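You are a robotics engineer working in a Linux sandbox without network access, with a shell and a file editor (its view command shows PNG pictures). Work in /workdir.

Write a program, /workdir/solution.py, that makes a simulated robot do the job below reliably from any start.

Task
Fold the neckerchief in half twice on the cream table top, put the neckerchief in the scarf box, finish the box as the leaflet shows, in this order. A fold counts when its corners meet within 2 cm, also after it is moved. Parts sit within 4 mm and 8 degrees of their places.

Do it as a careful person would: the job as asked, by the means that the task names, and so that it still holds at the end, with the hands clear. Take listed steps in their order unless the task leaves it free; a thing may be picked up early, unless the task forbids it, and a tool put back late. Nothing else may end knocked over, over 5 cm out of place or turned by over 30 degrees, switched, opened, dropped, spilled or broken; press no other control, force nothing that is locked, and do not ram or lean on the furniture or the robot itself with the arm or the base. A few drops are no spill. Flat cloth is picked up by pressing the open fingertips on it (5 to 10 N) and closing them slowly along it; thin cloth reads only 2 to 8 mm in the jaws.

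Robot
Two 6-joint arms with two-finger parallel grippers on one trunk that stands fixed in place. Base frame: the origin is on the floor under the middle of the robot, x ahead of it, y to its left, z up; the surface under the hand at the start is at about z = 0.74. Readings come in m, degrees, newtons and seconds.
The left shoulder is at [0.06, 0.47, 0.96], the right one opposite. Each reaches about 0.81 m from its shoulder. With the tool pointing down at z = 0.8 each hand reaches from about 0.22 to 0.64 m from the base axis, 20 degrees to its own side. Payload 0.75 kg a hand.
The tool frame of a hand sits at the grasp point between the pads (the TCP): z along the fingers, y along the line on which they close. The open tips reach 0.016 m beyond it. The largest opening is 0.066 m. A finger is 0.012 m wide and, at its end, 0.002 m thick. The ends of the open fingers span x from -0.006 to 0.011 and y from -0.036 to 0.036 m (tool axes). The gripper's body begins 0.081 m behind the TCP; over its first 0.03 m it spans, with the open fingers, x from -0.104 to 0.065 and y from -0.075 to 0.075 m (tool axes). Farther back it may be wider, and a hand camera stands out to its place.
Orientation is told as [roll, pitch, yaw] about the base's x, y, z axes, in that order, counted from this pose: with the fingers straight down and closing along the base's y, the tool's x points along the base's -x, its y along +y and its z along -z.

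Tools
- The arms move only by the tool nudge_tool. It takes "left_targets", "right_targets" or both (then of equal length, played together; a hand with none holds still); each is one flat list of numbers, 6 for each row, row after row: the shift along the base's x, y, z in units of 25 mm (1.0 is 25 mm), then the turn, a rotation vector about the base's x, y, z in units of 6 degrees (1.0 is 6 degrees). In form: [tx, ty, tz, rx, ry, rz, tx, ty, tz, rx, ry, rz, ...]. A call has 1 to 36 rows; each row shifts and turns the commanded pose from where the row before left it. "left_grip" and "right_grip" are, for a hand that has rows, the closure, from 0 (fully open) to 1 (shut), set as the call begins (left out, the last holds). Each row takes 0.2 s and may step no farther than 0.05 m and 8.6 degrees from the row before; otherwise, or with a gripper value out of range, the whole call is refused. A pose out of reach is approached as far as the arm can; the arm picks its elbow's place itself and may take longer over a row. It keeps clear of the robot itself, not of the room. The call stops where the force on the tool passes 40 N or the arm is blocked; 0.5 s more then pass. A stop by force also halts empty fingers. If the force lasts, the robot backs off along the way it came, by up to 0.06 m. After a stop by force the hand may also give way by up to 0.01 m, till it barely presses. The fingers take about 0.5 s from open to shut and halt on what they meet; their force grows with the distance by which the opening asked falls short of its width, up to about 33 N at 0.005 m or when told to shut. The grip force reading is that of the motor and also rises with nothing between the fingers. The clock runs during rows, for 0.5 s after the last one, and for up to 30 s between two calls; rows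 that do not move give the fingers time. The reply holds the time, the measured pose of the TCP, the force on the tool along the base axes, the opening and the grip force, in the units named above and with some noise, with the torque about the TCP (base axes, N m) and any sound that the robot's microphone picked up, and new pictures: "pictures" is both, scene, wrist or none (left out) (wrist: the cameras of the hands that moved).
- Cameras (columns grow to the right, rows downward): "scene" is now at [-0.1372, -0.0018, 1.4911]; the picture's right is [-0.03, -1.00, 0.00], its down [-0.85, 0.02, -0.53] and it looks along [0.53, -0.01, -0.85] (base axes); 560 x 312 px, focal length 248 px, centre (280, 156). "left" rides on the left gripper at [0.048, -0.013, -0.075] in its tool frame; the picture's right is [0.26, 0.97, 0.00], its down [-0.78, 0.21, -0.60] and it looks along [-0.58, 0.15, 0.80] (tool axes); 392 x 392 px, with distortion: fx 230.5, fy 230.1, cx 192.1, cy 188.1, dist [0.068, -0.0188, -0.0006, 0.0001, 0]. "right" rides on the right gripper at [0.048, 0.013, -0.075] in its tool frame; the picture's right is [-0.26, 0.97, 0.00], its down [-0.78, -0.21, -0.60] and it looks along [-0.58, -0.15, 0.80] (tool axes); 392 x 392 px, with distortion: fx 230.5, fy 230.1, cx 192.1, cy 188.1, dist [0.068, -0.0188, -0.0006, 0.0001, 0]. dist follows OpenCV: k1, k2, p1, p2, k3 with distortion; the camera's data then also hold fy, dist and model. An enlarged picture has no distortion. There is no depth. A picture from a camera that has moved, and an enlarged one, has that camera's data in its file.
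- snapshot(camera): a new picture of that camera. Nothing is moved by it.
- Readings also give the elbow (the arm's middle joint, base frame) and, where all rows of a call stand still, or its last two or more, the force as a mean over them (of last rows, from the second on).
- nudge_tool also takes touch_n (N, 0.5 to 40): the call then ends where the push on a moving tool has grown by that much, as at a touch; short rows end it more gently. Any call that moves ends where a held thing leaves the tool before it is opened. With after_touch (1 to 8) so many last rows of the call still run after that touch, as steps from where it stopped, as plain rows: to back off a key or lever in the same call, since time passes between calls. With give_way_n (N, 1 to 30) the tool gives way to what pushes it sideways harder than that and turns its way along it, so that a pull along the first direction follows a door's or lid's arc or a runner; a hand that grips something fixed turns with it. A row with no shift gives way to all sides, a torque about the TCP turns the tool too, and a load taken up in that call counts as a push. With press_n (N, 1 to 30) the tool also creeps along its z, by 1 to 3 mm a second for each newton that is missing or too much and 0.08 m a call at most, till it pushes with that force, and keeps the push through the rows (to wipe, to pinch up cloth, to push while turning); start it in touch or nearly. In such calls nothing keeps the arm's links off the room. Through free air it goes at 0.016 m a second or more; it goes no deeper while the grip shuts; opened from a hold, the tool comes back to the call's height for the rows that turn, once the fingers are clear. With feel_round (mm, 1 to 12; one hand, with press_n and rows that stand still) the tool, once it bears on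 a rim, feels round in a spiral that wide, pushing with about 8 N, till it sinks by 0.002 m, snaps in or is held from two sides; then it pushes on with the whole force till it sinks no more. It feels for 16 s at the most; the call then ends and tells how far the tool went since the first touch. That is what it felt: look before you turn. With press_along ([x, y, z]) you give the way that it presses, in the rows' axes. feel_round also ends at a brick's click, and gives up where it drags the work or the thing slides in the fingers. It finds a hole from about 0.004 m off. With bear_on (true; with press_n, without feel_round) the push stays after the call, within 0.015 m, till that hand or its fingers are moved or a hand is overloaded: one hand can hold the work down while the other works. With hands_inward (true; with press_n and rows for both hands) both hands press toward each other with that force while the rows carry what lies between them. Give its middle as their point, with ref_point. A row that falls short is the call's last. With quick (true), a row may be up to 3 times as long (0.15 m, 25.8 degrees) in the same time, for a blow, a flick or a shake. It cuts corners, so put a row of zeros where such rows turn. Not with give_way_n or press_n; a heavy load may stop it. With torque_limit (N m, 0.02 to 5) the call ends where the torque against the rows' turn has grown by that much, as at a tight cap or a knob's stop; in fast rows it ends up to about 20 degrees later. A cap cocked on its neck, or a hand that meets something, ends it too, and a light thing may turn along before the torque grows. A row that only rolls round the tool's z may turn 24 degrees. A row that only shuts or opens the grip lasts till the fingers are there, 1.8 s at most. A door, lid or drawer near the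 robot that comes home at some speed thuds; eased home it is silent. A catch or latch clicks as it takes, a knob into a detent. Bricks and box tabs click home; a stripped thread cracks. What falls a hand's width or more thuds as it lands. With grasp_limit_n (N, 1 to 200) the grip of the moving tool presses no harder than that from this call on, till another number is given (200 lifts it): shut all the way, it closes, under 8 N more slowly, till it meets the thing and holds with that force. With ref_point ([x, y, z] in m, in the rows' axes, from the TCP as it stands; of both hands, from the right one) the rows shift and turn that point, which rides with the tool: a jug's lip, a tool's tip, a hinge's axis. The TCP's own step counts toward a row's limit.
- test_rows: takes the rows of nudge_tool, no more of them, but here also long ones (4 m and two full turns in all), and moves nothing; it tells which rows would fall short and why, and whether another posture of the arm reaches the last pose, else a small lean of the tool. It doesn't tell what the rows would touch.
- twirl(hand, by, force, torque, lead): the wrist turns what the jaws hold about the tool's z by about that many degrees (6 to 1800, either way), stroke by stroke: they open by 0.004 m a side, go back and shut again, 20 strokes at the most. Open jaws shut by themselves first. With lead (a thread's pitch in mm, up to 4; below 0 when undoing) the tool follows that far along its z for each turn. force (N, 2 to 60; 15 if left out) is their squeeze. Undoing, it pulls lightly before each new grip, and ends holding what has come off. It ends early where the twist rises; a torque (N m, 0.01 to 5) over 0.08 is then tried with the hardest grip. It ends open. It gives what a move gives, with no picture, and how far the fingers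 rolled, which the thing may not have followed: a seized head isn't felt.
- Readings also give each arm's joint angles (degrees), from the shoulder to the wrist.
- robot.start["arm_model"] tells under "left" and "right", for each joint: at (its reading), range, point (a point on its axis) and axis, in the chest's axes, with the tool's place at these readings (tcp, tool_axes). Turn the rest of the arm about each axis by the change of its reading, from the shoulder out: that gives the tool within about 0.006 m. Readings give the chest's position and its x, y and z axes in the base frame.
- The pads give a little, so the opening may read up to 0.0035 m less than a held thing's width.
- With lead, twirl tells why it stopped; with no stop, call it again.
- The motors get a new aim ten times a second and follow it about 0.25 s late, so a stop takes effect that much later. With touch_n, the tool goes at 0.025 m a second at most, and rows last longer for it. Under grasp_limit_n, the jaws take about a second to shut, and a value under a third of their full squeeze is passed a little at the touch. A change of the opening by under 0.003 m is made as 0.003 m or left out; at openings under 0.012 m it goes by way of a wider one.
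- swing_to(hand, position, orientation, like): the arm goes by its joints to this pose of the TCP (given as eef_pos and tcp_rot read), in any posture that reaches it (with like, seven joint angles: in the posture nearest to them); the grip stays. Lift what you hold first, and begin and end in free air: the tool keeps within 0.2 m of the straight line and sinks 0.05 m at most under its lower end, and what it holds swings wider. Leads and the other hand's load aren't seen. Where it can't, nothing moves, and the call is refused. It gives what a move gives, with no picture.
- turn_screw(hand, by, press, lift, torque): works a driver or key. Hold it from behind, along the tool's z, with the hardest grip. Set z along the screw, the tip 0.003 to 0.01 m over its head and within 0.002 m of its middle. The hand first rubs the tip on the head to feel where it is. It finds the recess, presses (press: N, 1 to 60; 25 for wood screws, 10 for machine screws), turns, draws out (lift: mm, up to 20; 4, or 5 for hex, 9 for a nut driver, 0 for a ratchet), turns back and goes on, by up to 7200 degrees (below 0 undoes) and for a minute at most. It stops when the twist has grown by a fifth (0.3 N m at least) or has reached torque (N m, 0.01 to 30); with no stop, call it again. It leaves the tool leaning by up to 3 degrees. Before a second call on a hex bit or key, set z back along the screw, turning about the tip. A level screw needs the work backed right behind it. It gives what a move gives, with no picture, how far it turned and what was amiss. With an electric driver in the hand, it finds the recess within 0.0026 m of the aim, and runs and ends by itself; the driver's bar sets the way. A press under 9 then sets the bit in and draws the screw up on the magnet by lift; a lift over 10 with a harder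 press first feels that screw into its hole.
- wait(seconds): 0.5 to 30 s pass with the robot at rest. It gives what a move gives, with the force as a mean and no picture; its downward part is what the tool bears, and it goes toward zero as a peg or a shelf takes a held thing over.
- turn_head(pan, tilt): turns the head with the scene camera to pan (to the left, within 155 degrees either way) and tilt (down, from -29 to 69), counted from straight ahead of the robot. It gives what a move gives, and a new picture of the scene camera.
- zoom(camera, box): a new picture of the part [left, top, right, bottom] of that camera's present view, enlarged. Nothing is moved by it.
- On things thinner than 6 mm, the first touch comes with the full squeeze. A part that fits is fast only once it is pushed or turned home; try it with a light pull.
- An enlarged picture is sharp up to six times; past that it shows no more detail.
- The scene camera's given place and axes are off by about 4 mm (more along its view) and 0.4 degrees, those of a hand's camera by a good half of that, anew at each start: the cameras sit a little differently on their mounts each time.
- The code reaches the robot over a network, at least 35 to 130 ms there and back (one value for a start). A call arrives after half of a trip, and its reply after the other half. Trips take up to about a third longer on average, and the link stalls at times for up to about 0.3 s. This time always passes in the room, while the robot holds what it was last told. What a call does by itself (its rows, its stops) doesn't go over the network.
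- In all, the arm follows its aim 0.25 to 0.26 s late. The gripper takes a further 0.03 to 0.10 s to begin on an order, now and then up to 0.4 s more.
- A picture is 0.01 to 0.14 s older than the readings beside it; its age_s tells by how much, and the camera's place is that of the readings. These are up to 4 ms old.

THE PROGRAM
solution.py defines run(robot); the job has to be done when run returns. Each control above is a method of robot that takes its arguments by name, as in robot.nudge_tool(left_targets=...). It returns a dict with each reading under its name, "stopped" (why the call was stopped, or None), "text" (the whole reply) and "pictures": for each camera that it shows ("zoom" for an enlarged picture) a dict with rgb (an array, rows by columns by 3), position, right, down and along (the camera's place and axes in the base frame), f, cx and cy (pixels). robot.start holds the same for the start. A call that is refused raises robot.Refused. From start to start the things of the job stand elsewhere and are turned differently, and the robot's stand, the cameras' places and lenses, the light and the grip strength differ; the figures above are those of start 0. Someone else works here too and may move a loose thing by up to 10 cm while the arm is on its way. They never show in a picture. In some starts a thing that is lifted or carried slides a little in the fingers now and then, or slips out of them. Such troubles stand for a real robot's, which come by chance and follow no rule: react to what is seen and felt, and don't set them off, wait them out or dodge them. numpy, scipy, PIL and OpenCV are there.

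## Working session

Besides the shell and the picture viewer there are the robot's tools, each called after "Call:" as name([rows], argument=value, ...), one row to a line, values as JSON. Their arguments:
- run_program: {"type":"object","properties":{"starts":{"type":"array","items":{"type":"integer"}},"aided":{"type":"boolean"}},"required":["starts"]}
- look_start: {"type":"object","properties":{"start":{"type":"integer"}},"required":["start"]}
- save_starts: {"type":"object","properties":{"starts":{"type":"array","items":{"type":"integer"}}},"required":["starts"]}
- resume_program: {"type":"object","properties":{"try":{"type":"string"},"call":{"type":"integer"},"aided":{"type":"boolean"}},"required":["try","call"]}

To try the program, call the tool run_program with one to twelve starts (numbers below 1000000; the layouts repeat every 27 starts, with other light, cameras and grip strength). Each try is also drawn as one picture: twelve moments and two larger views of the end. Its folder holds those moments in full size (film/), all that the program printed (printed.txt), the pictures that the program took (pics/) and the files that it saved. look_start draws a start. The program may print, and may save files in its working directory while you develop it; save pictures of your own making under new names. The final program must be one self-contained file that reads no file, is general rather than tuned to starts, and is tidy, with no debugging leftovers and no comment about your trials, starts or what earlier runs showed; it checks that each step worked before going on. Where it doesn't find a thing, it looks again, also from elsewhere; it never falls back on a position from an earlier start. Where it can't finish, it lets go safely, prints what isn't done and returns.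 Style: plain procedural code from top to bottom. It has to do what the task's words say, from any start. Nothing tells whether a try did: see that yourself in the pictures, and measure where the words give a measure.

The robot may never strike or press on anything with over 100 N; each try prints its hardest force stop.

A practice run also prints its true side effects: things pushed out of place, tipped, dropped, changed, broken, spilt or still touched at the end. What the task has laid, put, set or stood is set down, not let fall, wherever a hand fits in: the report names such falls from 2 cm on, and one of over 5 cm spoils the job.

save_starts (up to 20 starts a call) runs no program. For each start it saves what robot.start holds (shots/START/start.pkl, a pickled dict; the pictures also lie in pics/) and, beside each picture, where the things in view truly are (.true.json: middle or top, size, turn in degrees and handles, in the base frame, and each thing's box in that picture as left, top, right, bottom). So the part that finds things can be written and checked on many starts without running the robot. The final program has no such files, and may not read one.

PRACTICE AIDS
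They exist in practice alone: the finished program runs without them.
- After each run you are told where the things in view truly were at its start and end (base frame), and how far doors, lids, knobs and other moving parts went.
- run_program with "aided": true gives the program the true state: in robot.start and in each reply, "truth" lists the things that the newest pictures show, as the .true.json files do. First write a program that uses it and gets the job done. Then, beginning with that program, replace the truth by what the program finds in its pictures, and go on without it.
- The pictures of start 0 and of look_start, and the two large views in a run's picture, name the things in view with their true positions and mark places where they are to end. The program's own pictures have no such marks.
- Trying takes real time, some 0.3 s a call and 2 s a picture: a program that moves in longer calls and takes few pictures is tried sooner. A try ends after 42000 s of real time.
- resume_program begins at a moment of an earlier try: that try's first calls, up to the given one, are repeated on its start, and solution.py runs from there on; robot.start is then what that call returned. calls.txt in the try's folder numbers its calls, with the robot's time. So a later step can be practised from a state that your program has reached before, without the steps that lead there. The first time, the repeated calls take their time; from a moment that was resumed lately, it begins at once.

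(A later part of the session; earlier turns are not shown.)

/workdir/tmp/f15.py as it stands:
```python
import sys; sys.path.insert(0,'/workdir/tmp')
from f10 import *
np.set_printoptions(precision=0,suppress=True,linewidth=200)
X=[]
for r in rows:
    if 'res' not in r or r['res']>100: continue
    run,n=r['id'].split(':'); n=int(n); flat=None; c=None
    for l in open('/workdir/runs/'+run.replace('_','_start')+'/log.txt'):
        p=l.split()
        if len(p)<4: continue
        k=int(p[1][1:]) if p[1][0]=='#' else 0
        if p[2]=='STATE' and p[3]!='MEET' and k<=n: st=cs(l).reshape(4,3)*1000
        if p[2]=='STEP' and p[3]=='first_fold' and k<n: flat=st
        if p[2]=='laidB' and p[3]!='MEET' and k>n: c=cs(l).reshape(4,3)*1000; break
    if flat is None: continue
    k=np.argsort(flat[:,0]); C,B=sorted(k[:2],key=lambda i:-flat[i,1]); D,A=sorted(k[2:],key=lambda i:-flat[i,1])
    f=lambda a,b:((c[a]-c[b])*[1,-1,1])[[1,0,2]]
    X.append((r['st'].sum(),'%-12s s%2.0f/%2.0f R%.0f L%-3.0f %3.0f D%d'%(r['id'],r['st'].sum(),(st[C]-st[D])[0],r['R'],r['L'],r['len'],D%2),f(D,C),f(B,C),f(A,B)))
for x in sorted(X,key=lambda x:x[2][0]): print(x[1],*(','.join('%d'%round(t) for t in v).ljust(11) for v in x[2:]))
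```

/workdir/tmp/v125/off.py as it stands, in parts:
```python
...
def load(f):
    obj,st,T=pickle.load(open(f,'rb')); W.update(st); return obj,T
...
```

```bash
cd /workdir; grep -n 'W\["box"\] *=\|W\[name\] *=' dev/p*.py; sed -n '/^def locate_carton/,/^def gift_patches/p;/^def survey/,$p' dev/p3_see.py | head -90; sed -n '/^def calibrate/,$p' dev/p2_calib.py; cat dev/p8_dev.py dev/x_util.py
```

```text
dev/p2_calib.py:191:                W[name] = place
dev/p3_see.py:102:            W[name] = W[name] if place is None else place
dev/p4_gifts.py:476:            W["box"] = W["box"] if box is None else box
dev/p5_lid.py:167:            W["box"] = box
dev/p7c_job.py:139:    W["box"] = W["box"] if box is None else box
def survey():
    """With the hands out of the way: notes where the box, the lid, the cloth and the gifts are."""
    park(*HANDS)
    look()
    for name in ("lid", "box"):
        place = find_carton(name, W["overview"])
        if place is not None and dist(place[:2], W[name][:2]) > 0.012 and (name == "lid" or dist(W["lid"][:2], W["box"][:2]) > 0.25):
            place = locate_carton(name)[0]
            W[name] = W[name] if place is None else place
    y = table_middle()
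    found, cloth = {}, []
    for side in (1, -1):
        view = look_at([above((x, y + side * across), 0.0) for x in (0.22, 0.8) for across in (-0.03, 0.68)])
        for name in GIFTS:
            for score, xy, _ in gift_patches(view, name):
                if 0.17 < xy[0] < 0.85 and abs(xy[1] - y) < 0.72:
                    on_lid = dist(xy, W["lid"][:2]) < 0.2 and clearance([above(xy, 0.0)], carton_blocks("lid")) < 0.01
                    found.setdefault(name, []).append((score + 2 * on_lid + 8 * max(xy[0] - 0.78, 0), tuple(xy)))
        rgb, seen = plan_of(view, (0.2, y - 0.7), (0.8, y + 0.7), 0.01, 0.005)
        cloth.append(seen & cloth_red(view, rgb))
    W["gifts"] = {name: np.array(min(places)[1]) for name, places in found.items() if min(places)[0] < 2.9}
    cover = cv2.resize((cloth[0] | cloth[1]).astype(np.float32), None, fx=0.25, fy=0.25, interpolation=cv2.INTER_AREA)
    W["cloth"] = np.argwhere(cover > 0.2) * 0.02 + [0.208, y - 0.692]


def cloth_red(view, rgb=None):
    red, blue, _ = colour(view, rgb, 0.6)
    return (red > 0.58) & (blue > -0.08)


def support(view, pixels):
    """The height of what a gift seen at these pixels stands on (the lid, the box's insert or floor, the table), and its xy."""
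    for name, height, start in (("lid", LID_HIGH, -1.0), ("box", POCKET_TOP, POCKET_ROW - 0.029), ("box", 0.011, -1.0)):
        xy = on_level(view, pixels.mean(0), height + 0.014)[:2]
        local = apply(np.linalg.inv(flat_frame(W[name])), [*xy, 0])[:2]
        if local[0] > start and (abs(local) < SHAPES[name][0, :2]).all():
            return height, xy
    return 0.0, on_level(view, pixels.mean(0), 0.014)[:2]


def stances(name):
    """The gift's size and its own frame (z toward its top): as it stands, as it lies with its top along x, and upside down."""
    length, width, high = GIFTS[name][0]
    on_side = (high, length, width), frame([-high / 2, 0, width / 2], [[0, 0, 1], [1, 0, 0], [0, 1, 0]])
    on_end = (high, width, length), frame([-high / 2, 0, length / 2], [[0, 0, 1], [0, 1, 0], [-1, 0, 0]])
    on_top = (length, width, high), frame([0, 0, high], FINGERS_DOWN)
    return [((length, width, high), np.eye(4)), on_side] + [on_end] * (length != width) + [on_top] * (name in SEAMS)


def top_shows(view, name, own):
    """How clearly the cap, or the seam under the gift's lid, shows where it is due for this frame of the gift: 0 to 1."""
    (length, width, _), (red, blue, light) = GIFTS[name][0], view["colour"]
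    if name == "scent bottle":
        return float(np.mean(sample(blue, project(view, apply(own, block(0.006, 0.006, 0.028, 0.032)))) < -0.3))
    if name not in SEAMS:
        return 0.0
    eye, marks = apply(np.linalg.inv(own), view["T"][:3, 3]), []
    for face in COMPASS[::9]:
        if unit(eye)[:2] @ face > 0.25:
            line = face * width / 2 + np.linspace(-0.3, 0.3, 9)[:, None] * width * face[::-1]
            image = red if name == "ring case" else -light
            profile = np.array([sample(image, project(view, apply(own, np.c_[line, np.full(9, z)]))).mean()
                                for z in SEAMS[name] + np.arange(-0.005, 0.0051, 0.0005)])
            marks.append((profile[6:-6] - np.maximum(profile[:-12], profile[12:])).max())
    return float(np.clip(max(marks, default=0) / 0.1, 0, 1))


def gift_in(view, name, near, within):
    """The gift as this picture shows it within some distance of `near`, or None."""
    fits = []
    for _, _, pixels in gift_patches(view, name)[:3]:
        height, xy = support(view, pixels)
        for lying, (size, own) in enumerate(stances(name) if dist(xy, near[:2]) < within else []):
            fitted, miss = fit_gift(view, size, xy, pixels, height)
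            for yaw in range(0, 360 if lying else 1, 90 if abs(size[0] - size[1]) < 0.002 else 180):
                place = fitted + [0, 0, yaw]
                doubt = miss - 0.6 * top_shows(view, name, flat_frame(place, height) @ own) + 0.35 * (lying > 0)
                fits.append({"name": name, "size": size, "place": place, "height": height, "lying": lying > 0, "miss": miss, "doubt": doubt})
    gift = min((fit for fit in fits if fit["miss"] < (2.5 if fit["height"] else 1.4)), key=lambda fit: fit["doubt"], default=None)
    note("gift_in", name, view["camera"], gift and (gift["place"], gift["height"], "LYING" * gift["lying"], "%.2f" % gift["miss"]))
    W["fits"] = fits  # DEV
    return gift
def calibrate():
    """Looks at the box and the lid with all three cameras, and from that finds how the readings are off."""
    target = {"left": "lid", "right": "box"}
    for attempt in range(4):
        park(*HANDS)
        head = W["robot"].turn_head(pan=(0, 0, 6, -6)[attempt], tilt=(44, 48, 50, 50)[attempt])
        learn_tint(view_of(head["pictures"]["scene"], "scene"))
        views = []
        for name in SHAPES:
            place, view = locate_carton(name)
            if place is not None:
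                W[name] = place
                views.append((view, name, outline_edges(view, carton_corners(name, place), 6)))
        if len(views) < 2:
            continue
        tours = {hand: survey_poses(hand, above(W[target[hand]], 0.02)) for hand in HANDS}
        seen = {hand: 0 for hand in HANDS}
        for k in range(max(map(len, tours.values()))):
            goals = {hand: tour[k] for hand, tour in tours.items() if k < len(tour)}
            swing(goals, rest=3, pictures="wrist", grips={hand: JAWS for hand in goals})
            for hand in goals:
                view, name = hand_view(hand), target[hand]
                if k == 0:
                    learn_tint(view)
                edges = match_outline(view, carton_corners(name, W[name]))
                if edges is not None:
                    views.append((view, name, edges))
                    seen[hand] += 1
        park(*HANDS)
        again = {name: locate_carton(name)[0] for name in SHAPES}
        if any(place is None or dist(place[:2], W[name][:2]) > 0.002 for name, place in again.items()):
            continue
        if min(seen.values()) < 5:
            continue
        miss, count = adjust(views)
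        note("calibrated", seen, miss, count)
        if miss < 0.4 and count > 500:
            lay_out()
            return
    raise Trouble("the box and the lid were not seen clearly")


# ======== development only
import pickle, base64, zlib, time
np.set_printoptions(precision=3, suppress=True, linewidth=200)
LOG = open("log.txt", "w")
CALLS = [0]; CPU = [0, 0]
def note(*a):
    print("%.0f #%d" % (W["reply"]["time_s"], CALLS[0]), *a, file=LOG, flush=True)
class Tap:
    def __init__(self, robot): self._r = robot; self.start = robot.start; self.Refused = robot.Refused
    def __getattr__(self, name):
        def call(**kw):
            cpu = time.process_time() - CPU[0]; r = getattr(self._r, name)(**kw); CALLS[0] += 1; CPU[1] += cpu; CPU[0] = time.process_time()
            if kw.get('quick'): note('quick rows', len(kw.get('left_targets', kw.get('right_targets'))) // 6, 'took %.2f cpu %.2f' % (r['time_s'] - W['reply']['time_s'], cpu))
            if r.get("truth"):
                for t in r["truth"]: TRUTH[t["name"] + ("" if "centre" in t else " top")] = t
            if r.get("stopped") and "as much as was asked" not in r["stopped"] or "short" in r["text"]:
                note("!!", name, r.get("stopped"), [l for l in r["text"].split("\n") if "short" in l])
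            for l in r["text"].split("\n"):
                if "sound" in l or "hear" in l: note("~~", l)
            return r
        return call
TRUTH = {}
def mark(name):
    if "MOCK" in globals(): return
    pickle.dump(({k: v for k, v in W.items() if k != "robot" and isinstance(k, str)}, CALLS[0]), open("mark_%03d_%s.pkl" % (CALLS[0], name), "wb"))
    note("MARK", name, CALLS[0])
def dump(name, obj):
    pickle.dump((obj, {k: v for k, v in W.items() if k != "robot" and isinstance(k, str)}, dict(TRUTH)), open("%03d_%s.pkl" % (CALLS[0], name), "wb"))
def begin(robot):
    if STATE:
        st = robot.start
        key = min(STATE, key=lambda k: abs(k[-1] - st.get("time_s", k[-1])) + (np.abs(np.array(k[:-1]) - st["left_joint angles"]).sum() if "left_joint angles" in st else 0))
        state, n = pickle.loads(zlib.decompress(base64.b64decode(STATE[key])))
        W.update(state); W["robot"] = Tap(robot); CALLS[0] = n; W["reply"]["pictures"] = {}
        if "left_eef_pos" in robot.start: W["reply"] = robot.start
        note("resumed", n, list(st)[:6]); look()
        return False
    W.update(robot=Tap(robot), reply=robot.start, table=0.74, scene={"mount": np.eye(4)})
    load_arms(robot.start)
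    return True
def oc(tag=''):
    look()
    if 'neckerchief' not in TRUTH: return None
    t=TRUTH['neckerchief']; note(tag,np.array(t['own_corners']).ravel(),t['lies_open']); return np.array(t['own_corners'])
def st(tag,h):
    r=W['reply']; note(tag,tips(h),r[h+'_ft_force'],r[h+'_grip_width'],r[h+'_gripper_force'])
PEEK=[0]
def peek(tag,hands):
    if PEEK[0]:
        for h in hands: dump("peek_%s_%s"%(tag,h),hand_view(h))
def meet(tag):
    c=oc(tag)
    if c is not None:
        d=sorted((round(1000*dist(c[i],c[j])),i,j) for i in range(4) for j in range(i)); note(tag,'MEET',d[:2],'max',d[-1][0])
    return c
OFFSET={'left':0,'right':0}
def hanging(tag):
    c=oc()
    if c is None: return
    for h in HANDS:
        t=tips(h); k=np.argsort(abs(c[:,1]-t[1]))[:2]; note(tag,h,k,[(c[i]-t)*1000 for i in sorted(k)])
OPT={}
import os
def pick(options):
    k=len(os.listdir('/workdir/runs')); note('PICK',k,options[k%len(options)]); return options[k%len(options)]
C0=[None]
def drawn(tag):
    c=oc()
    if c is not None and C0[0] is not None: note('DRAWN',tag,((c-C0[0])[:,1]*1000).round())
SHOTS=[]
def where():
    import traceback, sys
    return '<'.join(f.name for f in traceback.extract_tb(sys.exc_info()[2])[::-1])
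def true_state(plan):
    c=meet('STATE'); dump('state',plan['view'])
    if c is None: return 'open'
    d=sorted(dist(c[i],c[j]) for i in range(4) for j in range(i))
    if d[-1]<.02: return 'twice'
    o=TRUTH['neckerchief']['lies_open']
    if d[1]<.02 and .34<d[2] and d[-1]<.42 and .42<o<.58: return 'once'
    return 'open'
def drop_cloth():
    """takes the cloth out of the way of the gifts"""
    for k in range(3):
        survey()
        if len(W["cloth"]) < 12: return
        if fetch_cloth(k):
            hand = next(h for h in HANDS if holds_cloth(h) and opening(h) < .015); y = SIDE[hand] * .05; yaw = yaw_of(hand)
            haul({hand: [(.3, y, .56, yaw), (table_end() + .01, y, .56, yaw)]}, rest=5); haul({hand: [(table_end() + .01, y, .17, yaw)]})
            let_go(hand)
        put_down()
def zone(V, c=(.42, 0), b=.25): V.append(look_at([above(c, 0)], b))
def brief(tag,h,t0):
    r=W['reply']
    note(tag,'dt %.1f'%(r['time_s']-t0),'z %.4f'%tips(h)[2],'tilt %.1f %.1f'%tuple(np.degrees(pose(h)[2,[1,0]])),'fz',r[h+'_ft_force'][2],'w',r[h+'_grip_width'],'F',r[h+'_gripper_force'])
def crop(v): return {'rgb':cv2.resize(v['rgb'][10:290,56:336],(312,312))}
def guarded(f):
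    def run(robot):
        V=[]; begin(robot)
        try: f(V)
        except Exception as e:
            import traceback; note('EXC',' | '.join(l.strip() for l in traceback.format_exc().split('\n') if '~' not in l and '^' not in l)[-420:])
        dump('x',V)
    return run
```

```bash
cd /workdir; ls runs/125_start113 | grep -v pkl; cat > tmp/bm.py <<'E'
import glob,pickle,numpy as np,sys
for run in sys.argv[1:]:
  out=[]
  for d in sorted(glob.glob('/workdir/runs/%s_start*'%run)):
    fs=sorted(glob.glob(d+'/mark_*.pkl'),key=lambda f:int(f.split('mark_')[1].split('_')[0]))
    if not fs: continue
    b=np.array([pickle.load(open(f,'rb'))[0]['box'] for f in (fs[0],fs[-1])])
    out.append('%s:%d,%d,%d'%(d.split('start')[1],*((b[1]-b[0])*[1000,1000,1]).round()))
  print(run,*out)
E
python3 tmp/bm.py 117 118 119 122 123 124 125
```

```text
calls.txt
film
film.png
log.txt
pics
printed.txt
solution.py
117 0:-1,-2,-1 10:0,0,0 13:2,-2,0 18:0,0,0 20:0,0,0 22:0,0,0 3:0,0,0 4:-2,0,0 5:0,0,0 6:0,0,0 7:0,0,0 8:0,0,0
118 28:0,0,0 36:0,0,0 38:0,-1,0 39:0,0,0 41:1,-15,2 42:0,0,0 43:0,0,0 44:-24,-3,-1 46:0,0,0 51:0,0,0 52:-3,-1,0 53:0,0,0
119 27:0,0,0 29:0,0,0 30:0,0,0 31:-6,-2,-1 32:0,0,0 33:0,0,0 34:0,0,0 35:0,0,0 37:0,0,0 45:-5,-3,-1 48:0,0,0 50:-4,-1,-1
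122 40:0,0,0 47:0,0,0 49:0,0,0 54:0,0,0 55:0,0,0 57:0,0,0 59:0,0,0 61:0,0,0 63:0,0,0 65:0,0,0 66:0,0,0 68:0,0,0
123 56:0,0,0 58:0,0,0 60:0,0,0 62:0,0,0 64:0,0,0 69:0,0,0 70:0,0,0 71:0,0,0 72:0,0,0 73:1,0,0 75:0,0,0 77:0,0,0
124 67:-2,-6,0 74:0,0,0 76:0,0,0 78:0,0,0 79:-11,-5,0 80:7,-1,0 81:0,0,0 82:0,0,0 83:0,0,0 84:0,0,0 85:0,0,0 86:0,0,0
125 108:2,-1,0 109:-6,0,0 110:-1,-1,0 111:8,-2,0 112:-9,-6,-1 113:-34,-25,1 114:-27,-2,1 115:-1,0,0 116:2,-1,-1 117:4,-1,0 130:-2,-3,-1 133:-3,-2,0
```

```bash
cd /workdir; cat tmp/seq.py; for r in 118 119 123 124 125; do python3 tmp/seq.py $r | cut -c1-230; done; grep -n "share_covered(plan) > 0.6\|edge_pair(" runs/11[5-9]_start*/solution.py runs/12[0-5]_start*/solution.py | grep "pair = " | awk -F'[_:]' '!s[$1]++' | cut -c1-220
```

```text
import sys,glob,re,numpy as np
N={'spread_from_heap':'H','spread_by_edge':'E','first_fold':'F1','second_fold':'F2','box_square':'BOX','fetch_cloth':'fetch','GOOD':'GOOD'}
def cs(l): return np.array([float(x) for x in l.split('[')[1].split(']')[0].split()])
for run in sys.argv[1:]:
 for d in sorted(glob.glob('/workdir/runs/%s_start*'%run),key=lambda d:int(d.split('start')[1])):
    out=[]; t0=None; res=''
    for l in open(d+'/log.txt'):
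        p=l.split()
        if len(p)<3: continue
        p+=['']
        if p[2]=='STEP':
            out.append(('@%s '%p[0] if t0 is None or 'box' in p[3] else '')+N.get(p[3],p[3])); t0=float(p[0])
        if not out: continue
        if p[2]=='STATE' and p[3]!='MEET':
            c=cs(l).reshape(4,3)*1000; o=float(p[-2]); out[-1]+='%d'%(float(p[0])-t0) if 'H' in out[-1] else ''
            if o>.8: k=np.argsort(-c[:,0])[:2]; k=k[np.argsort(c[k,1])]; out[-1]+=':%d/z%d,%d'%(nodes,*(c[k,2]-740))
            elif 'F' not in out[-1]: out[-1]+=':x'
        if p[2]=='NODES': nodes=int(p[4])
        if p[2]=='FAR': out[-1]+={'--':'+','T-':'l','-T':'r','TT':'t','x':'x'}[p[4]]
        if p[2]=='RELEASE': out[-1]+='.'+p[3]
        if p[2]=='AWAY': out[-1]+='^'
        if p[2]=='TUCKED': out[-1]+='T'
        if p[2]=='STATE' and p[3]=='MEET' and 'F2' in out[-1]: out[-1]+=':'+p[-2]
        if p[2]=='STATE' and p[3]=='MEET' and 'F1' in out[-1]: out[-1]+=':%s,%s'%tuple(re.findall(r'\((\d+),',l))
        if p[2]=='ONCE': out[-1]+='[%d %d %d%s]'%(*cs(l)[:3].round(),' S'*int(cs(l)[3]))
        if p[2]=='LOW': out[-1]+='L%d'%round(cs(l)[0])
        if p[2]=='TROUBLE': out[-1]+='!'
    print(d.split('start')[1],' '.join(out))
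28 @184 H320:44/z8,4 E:49/z7,1 F1:9,23[13 4 14 S] H221:49/z1,5 F1:6,16[8 2 9][7 -4 8]L9 F2:33L6 @1032 BOX
36 @241 H223:37/z1,18 E:43/z19,1 E:49/z15,1 F1:14,31[4 5 9][4 -3 7]L17 H142:29/z18,1 E:49/z12,2 F1:8,24[1 5 5][1 -2 1]L14 H137:49/z4,1 F1:17,18[4 1 12][10 -3 19]L0 F2:31L0 H39:xL4 H39:xL4
38 @240 H151:49/z2,17 F1:12,17[11 4 19][6 -5 18]L5 F2:23L15 H189:47/z8,3 E:49/z8,2 F1:11,17[9 0 10][10 5 8]L14 H141:42/z1,8 E:43/z1,8 E:48/z1,4 F1:13,50[-3 -2 8][3 -2 8]L2 F2:384[-4 -4 8][-3 8 -7] H155:33/z1,24
39 @252 H151:44/z1,1 E:49/z1,1 F1:14,16[-1 2 3][5 0 6]L4 F2:30L4 H227:49/z1,2 F1:14,14[4 -3 5][9 5 8]L-3 F2:23L0 H141:45/z1,1 E:46/z1,1 F1:6,14[4 4 8][-1 -1 2]L5
41 @306 H157:44/z9,1 E:49/z10,4 F1:12,19[4 4 11][9 -3 15]L6 F2:27L8 @710 BOX
42 @207 H158:49/z1,1 F1:11,17[8 -1 14][9 9 15 S] H304:x H317:x H269:49/z1,1
43 @248 H167:48/z1,8 F1:10,18[7 -3 12][6 3 15]L0 F2:22L6 H312:49/z1,3 F1:10,13[3 0 3][8 -2 13]L0 F2:29 H346:x
44 @232 H264:49/z7,1 F1:13,34[7 -4 13][-1 -1 6]L8 F2:31L0 @681 BOX
46 @242 H147:49/z2,1 F1:18,29[9 10 15][26 -2 34] H143:49/z1,1 F1:7,14[5 -1 12][10 -1 21]L3 F2:35L6 H145:49/z14,1 F1:13,21[2 7 3][7 -2 13]L10 F2:397[2 8 -2][5 -2 14]L10 F2:397 H149:x E:49/z5,7
51 @193 H148:49/z1,5 F1:14,16[5 -5 11][8 4 9]L0 F2:45L3 H130:49/z1,1 F1:16,30[-3 6 -11] H134:49/z1,5 F1:11,14[4 -4 10][5 1 1]L1 F2:17L4 @1024 BOX
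52 @254 H336:44/z1,1 E:46/z1,1 E:48/z1,1 F1:10,12[3 5 6][3 -2 9]L2 F2:12L0 @873 BOX
53 @298 H157:49/z1,14 F1:11,27[9 -4 11][9 6 18]L2 F2:33L9 H187:40/z12,1 H155:48/z1,1 F1:18,31[5 -2 19][10 17 1 S] H41:x H39:x H143:49/z1,14 F1:14,25[6 -3 14][6 -2 12]L4
27 @236 H259:46/z1,2 F1:15,18[12 6 15][9 -2 17]L5L1 F2:76L-7 H390:x H16:x H48:x H49:x H222:41/z2,21
29 @265 H197:43/z2,5 E:47/z1,1T E:49/z1,1 F1:10,14[2 7 6][4 -4 13]L6L3 F2:34L2 H176:49/z6,2 F1:13,16[6 -2 10][11 1 14]L41 H161:x H233:44/z6,1
30 @234 H172:x H299:x H271:x H55:x H36:x H313:46/z1,1T
31 @194 H165:49/z3,3 F1:15,17[10 2 17][5 -4 16]L2L2 F2:14L2 @554 BOX
32 @188 H18:x H19:x H180:x H49:x H198:x H42:x H!63:x H51:x H16:x H178:43/z8,1T E:46/z8,1T E:49/z9,1T H233:45/z1,1T
33 @229 H35:x H221:48/z5,1 F1:16,46[5 8 11][29 -2 34] H143:49/z1,1 F1:11,19[6 -1 6][5 -2 11]L2L3 F2:21L5 @872 BOX fetch:x H144:49/z7,1T E:49/z14,1T E:49/z12,1 F1:22,37[-4 -5 -29] H135:48/z1,1T
34 @227 H246:49/z1,3 F1:12,23[3 -3 13][6 2 11]L2L6 F2:35L6 H139:36/z12,1T E:49/z9,1 F1:12,36[5 8 8 S] H141:42/z6,10T E:48/z2,9T E:48/z2,10 F1:11,35[-2 -4 -2][5 7 5 S] H144:45/z2,10
35 @212 fetch:x H170:43/z3,13 E:49/z2,11 F1:9,36[3 -1 3][8 3 12 S] H330:48/z22,1T E:49/z22,1T E:49/z22,1T H149:48/z3,11 F1:13,14[8 -1 8][7 5 11]L5L7 F2:21L10
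37 @258 H147:49/z6,1 F1:10,16[7 3 35] H233:x H231:x H20:x H50:x H256:44/z2,3 E:47/z2,1 F1:10,16[11 0 10][8 -3 14]L3L2
45 @260 H155:49/z15,1 F1:17,39[0 -3 16][9 3 12]L15 H146:42/z15,9 E:49/z1,4 F1:8,12[3 2 7][-2 -2 3]L4L2 F2:18L2 @888 BOX
48 @264 H235:49/z7,12 F1:18,32[9 -3 18][7 6 7 S] H134:30/z11,1 E:49/z12,1 F1:9,28[7 6 13][0 -3 5]L8L3 F2:35L4 H170:x H18:x H19:x H46:x H221:x
50 @174 H250:48/z5,1 F1:8,18[7 7 10][0 -4 -2]L3L6 F2:18L-4 @610 BOX
56 @251 H125:47/z6,1 uncurl_corners:46/z8,1T H509:x H245:37/z1,8 H202:45/z19,1T
58 @194 H128:36/z1,9T H314:49/z1,5 uncurl_corners:49/z1,6 uncurl_corners:48/z1,3T H328:38/z9,14T H168:49/z7,10 uncurl_corners:48/z1,16T H300:x
60 @222 H347:47/z1,1T H189:33/z3,1 E:48/z1,1T H318:x H148:48/z1,12T H203:x
62 @237 fetch:x H391:49/z1,1 uncurl_corners:49/z1,1 F1:13,14[5 -6 11][8 -1 7]L-2L6 F2:26L2 H143:x H260:x H274:35/z1,1T
64 @242 H124:49/z3,3 uncurl_corners:48/z4,1T H281:x H193:49/z1,16T H251:48/z9,1T H336:49/z22,1T
69 @212 H231:28/z5,2 H133:47/z2,6 uncurl_corners:49/z9,5 uncurl_corners:49/z14,3T H200:49/z5,11 uncurl_corners:49/z3,3 uncurl_corners:49/z3,1 uncurl_corners:49/z4,1 F1:16,16[14 1 13 S] H117:48/z6,4 uncurl_corners:48/z4,4 uncurl_co
70 @269 H239:47/z2,1 uncurl_corners:48/z1,1T H170:38/z11,1T H239:x uncurl_corners:x H204:29/z1,1 E:31/z1,1 E:49/z1,1T H263:x
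71 @247 H121:49/z21,2 uncurl_corners:49/z8,3 uncurl_corners:49/z3,3 uncurl_corners:49/z6,2 F1:18,26[12 -2 15][11 5 12]L10 H270:31/z15,6 E:46/z9,1T H277:x E:49/z2,1T H206:x
72 @290 H121:49/z10,1 uncurl_corners:49/z7,1 uncurl_corners:49/z5,1 uncurl_corners:49/z6,1 uncurl_corners:49/z8,1 F1:13,20[6 -4 13][8 -2 13]L3L6 F2:21L5 GOOD H348:x H33:x H121:49/z1,6T H243:40/z1,1T
73 @244 H136:x H118:40/z2,1T H274:42/z1,5 E:49/z3,1 uncurl_corners:49/z1,7 F1:11,14[4 -1 5][3 4 8]L4L2 F2:16L3 @1038 BOX
75 @298 H249:45/z1,2 E:49/z1,1T H272:40/z3,2 H172:41/z7,1T H!
77 @185 H120:x H464:32/z1,1 H185:30/z1,1 H137:49/z14,4 uncurl_corners:49/z6,3 uncurl_corners:49/z1,3 uncurl_corners:49/z1,3 uncurl_corners:49/z1,3T H324:49/z1,16
67 @207 Hxxx.c148:38/z4,1 H+.b141:48/z1,4L1L7 F1:13,16[9 -3 15][8 1 12]L6L5 F2:16L7 @705 BOX:xL3 @745 BOX
74 @284 Hxxx.b312:38/z19,5 E+.b:44/z5,1 E^:41/z2,4 E+.c:49/z9,4L10L4 E^:28/z12,2 Hlll^165:x H+.c146:43/z2,13 E^:x Hx+.b153:49/z9,11L5L2
76 @176 Hrrr^158:x Hxxx.c238:x Hlll^278:28/z1,2 E+.b:49/z8,8L8L6 E^:x Hrrr^337:x
78 @137 H+.b120:49/z1,8L0L5 F1:15,19[6 -5 12][9 7 11]L5L6 F2:16L6 H410:x Hxxx.c495:x
79 @178 Hxxx.b253:49/z1,1L2L0 F1:9,13[7 -2 12][4 -4 14]L0L0 F2:21L-3 @705 BOX
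80 @262 H35:x H+.b241:49/z6,2L4L-1 F1:11,16[9 -1 13][6 -4 14]L4L4 F2:48L5 @762 BOX
81 @215 Hxxx.b250:x Hxxx.c161:x Hrrr^327:30/z2,1 E+.b:48/z2,8L5L4 F1:19,19[5 -2 12][4 0 3]L6L12 H+.b125:44/z6,1 E+.c:49/z1,6L4L4
82 @119 Hxxx.c331:40/z7,2 Exrr^:x E+.b:48/z1,6L1L9 F1:12,17[8 -3 14][7 2 10]L1L6 F2:375[9 -1 12][8 -1 8]L2L6 F2:359 Hxxx.c188:x Hxxx.b198:x Hxll^177:x
83 @224 H+.c130:49/z6,1L4L4 F1:10,19[7 1 15][8 -4 14]L9L6 F2:352 Hxxx.b146:42/z1,2 E^:x E+.b:47/z1,5L3L4 F1:6,20[3 0 2][3 -1 8]L5L14 Hlll^155:x E+.b:49/z7,4L6L3 F1:12,22[4 1 4][6 -3 10]L8L8 F2!:30!:30!:30!:30!:30!:30!:30!:30!:30!:
84 @205 H+.b223:48/z1,1L0L0 F1:12,13[7 2 12][7 -1 47] H+.c121:44/z1,1 E+.b:41/z1,4L0L6 F1:15,46 H+.b326:48/z15,1L14L2 E^:x E:x E:x E+.b:49/z1,2L2L5 F1:18,25[6 -2 9][6 2 10]L8L10
85 @162 H+.b206:49/z1,17L0L13 E:48/z1,16L-1L12 H+.b322:49/z9,16L4L14 E:49/z9,16L4L13 E^:x E:x E+.c:44/z1,1L2L7 F1:11,14[9 1 14][7 -3 13]L8L4 F2!:26!:26!:26!:26!:26!:26!:26!:26!:26!:26!:26!:26!:26!:26!:26!
86 @175 H+.b235:49/z1,2L3L2 F1:12,14[11 2 6][6 -2 8]L6L4 F2:332 Hxxx.b250:27/z1,1 Hxx+.b321:44/z1,1 H+.b135:49/z4,1L11L10
108 @194 H+.b117:49/z1,1 F1:21,23[2 -4 7][11 8 13 S] H+.b128:48/z6,1 F1:14,17[5 0 10][10 -2 20] F2:33 Hx.b266:38/z5,2
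109 @154 H31:x H+.b116:44/z1,1 E+.b:49/z1,1 F1:11,13[3 -2 11][3 0 5] F2:19L2 @513 BOX
110 @201 H+.b121:49/z2,1 F1:11,13[6 3 11][10 -3 18] F2:47 H+.b298:39/z1,1 F1:30,57[-5 -2 -22] Hx.b119:42/z6,9
111 @205 Hx.b198:x Ex.b:42/z1,16 F1:15,16[7 -3 17][4 -1 12] F2:20 Hx.b236:28/z1,1
112 @165 H+.b215:44/z27,1 E^:x E+.b:49/z5,5 F1:11,14[5 5 12][3 -2 6] F2:384[5 5 8][2 -2 5] F2:36 H+.b117:49/z1,14 F1:15,34[4 -3 9][10 4 13 S]
113 @163 H25:x Hl^134:x El^:31/z8,12 El^:x Ex.b:49/z1,1 F1:11,16[10 1 9][7 -2 11] F2:374[9 0 8][5 -3 4] F2:368 Hx.b143:x Hx.b158:x
114 @233 H32:x H+.b123:49/z1,1 F1:9,16[8 4 14][1 -5 7] F2:384[7 2 8][1 -5 10] F2:368 H+.b120:49/z3,1 F1:11,14[3 5 3][6 -3 13] F2:13L8 @761 BOX
115 @198 Hx.b242:x Hx.b214:41/z15,6 F1:17,36[1 4 3][4 -1 10] F2:376[1 1 4][3 0 7] F2:376 H191:x
116 @181 fetch:x H30:x H31:x Hx.b239:x E:x Ex.b:37/z5,1 Ex.b:34/z1,6 E:37/z1,5 Ex.b:47/z1,2 E^:x H+.b120:49/z1,1
117 @206 Hx.b232:42/z1,1 E+.b:44/z1,1 E:44/z14,1 H+.b124:49/z1,12 F1:15,21[10 -3 14][8 4 7] F2:20 Hr^138:x
130 @158 H+.b119:49/z5,1 F1:7,15[4 1 9][3 -3 9] F2:388[2 1 5][3 -2 9] F2:15 H+.b116:49/z2,3 F1:49/z2,3:383,383 F1:49/z2,3:383,383 E+.b:49/z2,3 F1:16,17[9 -2 11][4 2 5] F2:372 H+.b117:48/z1,1 F1:14,30[11 3 17][-1 -4 4] F2:49
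133 @219 H+.b294:49/z1,1 F1:11,20[6 -3 7][5 1 7] F2:21L6 @657 BOX
runs/115_start2/solution.py:2534:    pair = edge_pair(plan, corners) if fresh(spread_by_edge, 3) and not curled else None
runs/116_start2/solution.py:2534:    pair = edge_pair(plan, corners) if fresh(spread_by_edge, 3) and not curled else None
runs/117_start0/solution.py:2513:    pair = edge_pair(corners) if fresh(spread_by_edge) else None
runs/118_start28/solution.py:2533:    pair = edge_pair(corners) if fresh(spread_by_edge) and share_covered(plan) > 0.62 else None
runs/119_start27/solution.py:2582:    pair = edge_pair(corners) if fresh(spread_by_edge) and share_covered(plan) > 0.62 else None
runs/122_start40/solution.py:2613:    pair = edge_pair(corners) if fresh(spread_by_edge) and share_covered(plan) > 0.62 and not plan["bent"] else None
runs/123_start56/solution.py:2696:    pair = edge_pair(corners) if fresh(spread_by_edge) and share_covered(plan) > 0.62 else None
runs/124_start67/solution.py:2684:    pair = edge_pair(corners) if fresh(spread_by_edge, 6) and share_covered(plan) > 0.62 else None
runs/125_start108/solution.py:2661:    pair = edge_pair(corners) if fresh(spread_by_edge, 6) and share_covered(plan) > 0.62 else None
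```

```bash
cd /workdir; python3 tmp/f15.py 125 2>&1 | tail -25 | cut -c1-200; grep -h " step " runs/12[45]_start*/log.txt | cut -d' ' -f3- | head -50 | tr '\n' ';'
```

```text
125_110:230  s 3/12 R22 L18  185 D0 -19,21,-1   -2,7,-1     5,-28,0    
125_111:297  s 6/11 R30 L27  182 D1 -18,3,9     -6,1,-1     -7,-4,-1   
125_117:397  s 3/13 R31 L146 178 D1 -18,-1,6    -3,-2,-2    -3,-3,-7   
125_133:320  s 3/14 R30 L27  183 D1 -18,-8,3    -2,-7,-1    -5,1,0     
125_114:428  s 2/11 R21 L32  186 D0 -9,-2,2     -7,6,-1     -7,-6,0    
125_108:316  s 5/13 R24 L18  187 D0 -8,1,-1     25,4,-4     -8,-9,0    
125_112:337  s 4/ 7 R50 L104 183 D0 -2,1,4      26,6,-2     -36,-13,0  
125_130:226  s 3/ 7 R22 L25  177 D0 -2,0,1      13,1,1      -11,-4,-2  
125_130:526  s 2/ 0 R25 L18  176 D0 2,-1,3      48,7,-1     -2,-10,-1  
125_109:270  s 3/ 8 R21 L21  169 D1 3,-17,3     1,-18,1     3,3,-1     
step 5.508298641379956 [0.008 5.5  ];step 4.209907127553904 [0.71 3.5 ];step 4.29221920876797 [1.292 3.   ];step 3.7078483704417464 [-0.792  4.5  ];step 4.704771377540686 [-0.795  5.5  ];step 2.5865678980458235 [-0.413  3.   ];step 2.3842093640555166 [ 3.884 -1.5  ];step 1.3348629909314107 [-1.665  3.   ];step 2.808905246426885 [-0.191  3.   ];step 4.9172569649135145 [3.917 1.   ];step 1.9543849058129308 [-1.046  3.   ];step 4.847875539889629 [2.348 2.5  ];step 3.3574263052016207 [-1.143  4.5  ];step 2.5165946152323753 [ 3.017 -0.5  ];step 5.767539144384206 [1.768 4.   ];step 4.05897889213146 [1.059 3.   ];step 4.1852733729755345 [1.685 2.5  ];step 3.0920567566751065 [2.092 1.   ];step 8.603974021242747 [-0.896  9.5  ];step 1.1089848951297514 [0.609 0.5  ];step 0.3528929286412202 [-0.147  0.5  ];step 2.3394072682945244 [0.839 1.5  ];step 1.323855502754132 [-0.176  1.5  ];step -0.371041015584099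 [ 2.129 -2.5  ];step -0.5475022383372671 [-2.548  2.   ];step 3.102247548887047 [2.602 0.5  ];step 2.3969100444402285 [-0.103  2.5  ];step 2.682500898592215 [ 3.183 -0.5  ];step 3.588535162893019 [3.089 0.5  ];step 2.1198043735515606 [-0.38  2.5 ];step 3.4510205944140155 [-2.049  5.5  ];
```

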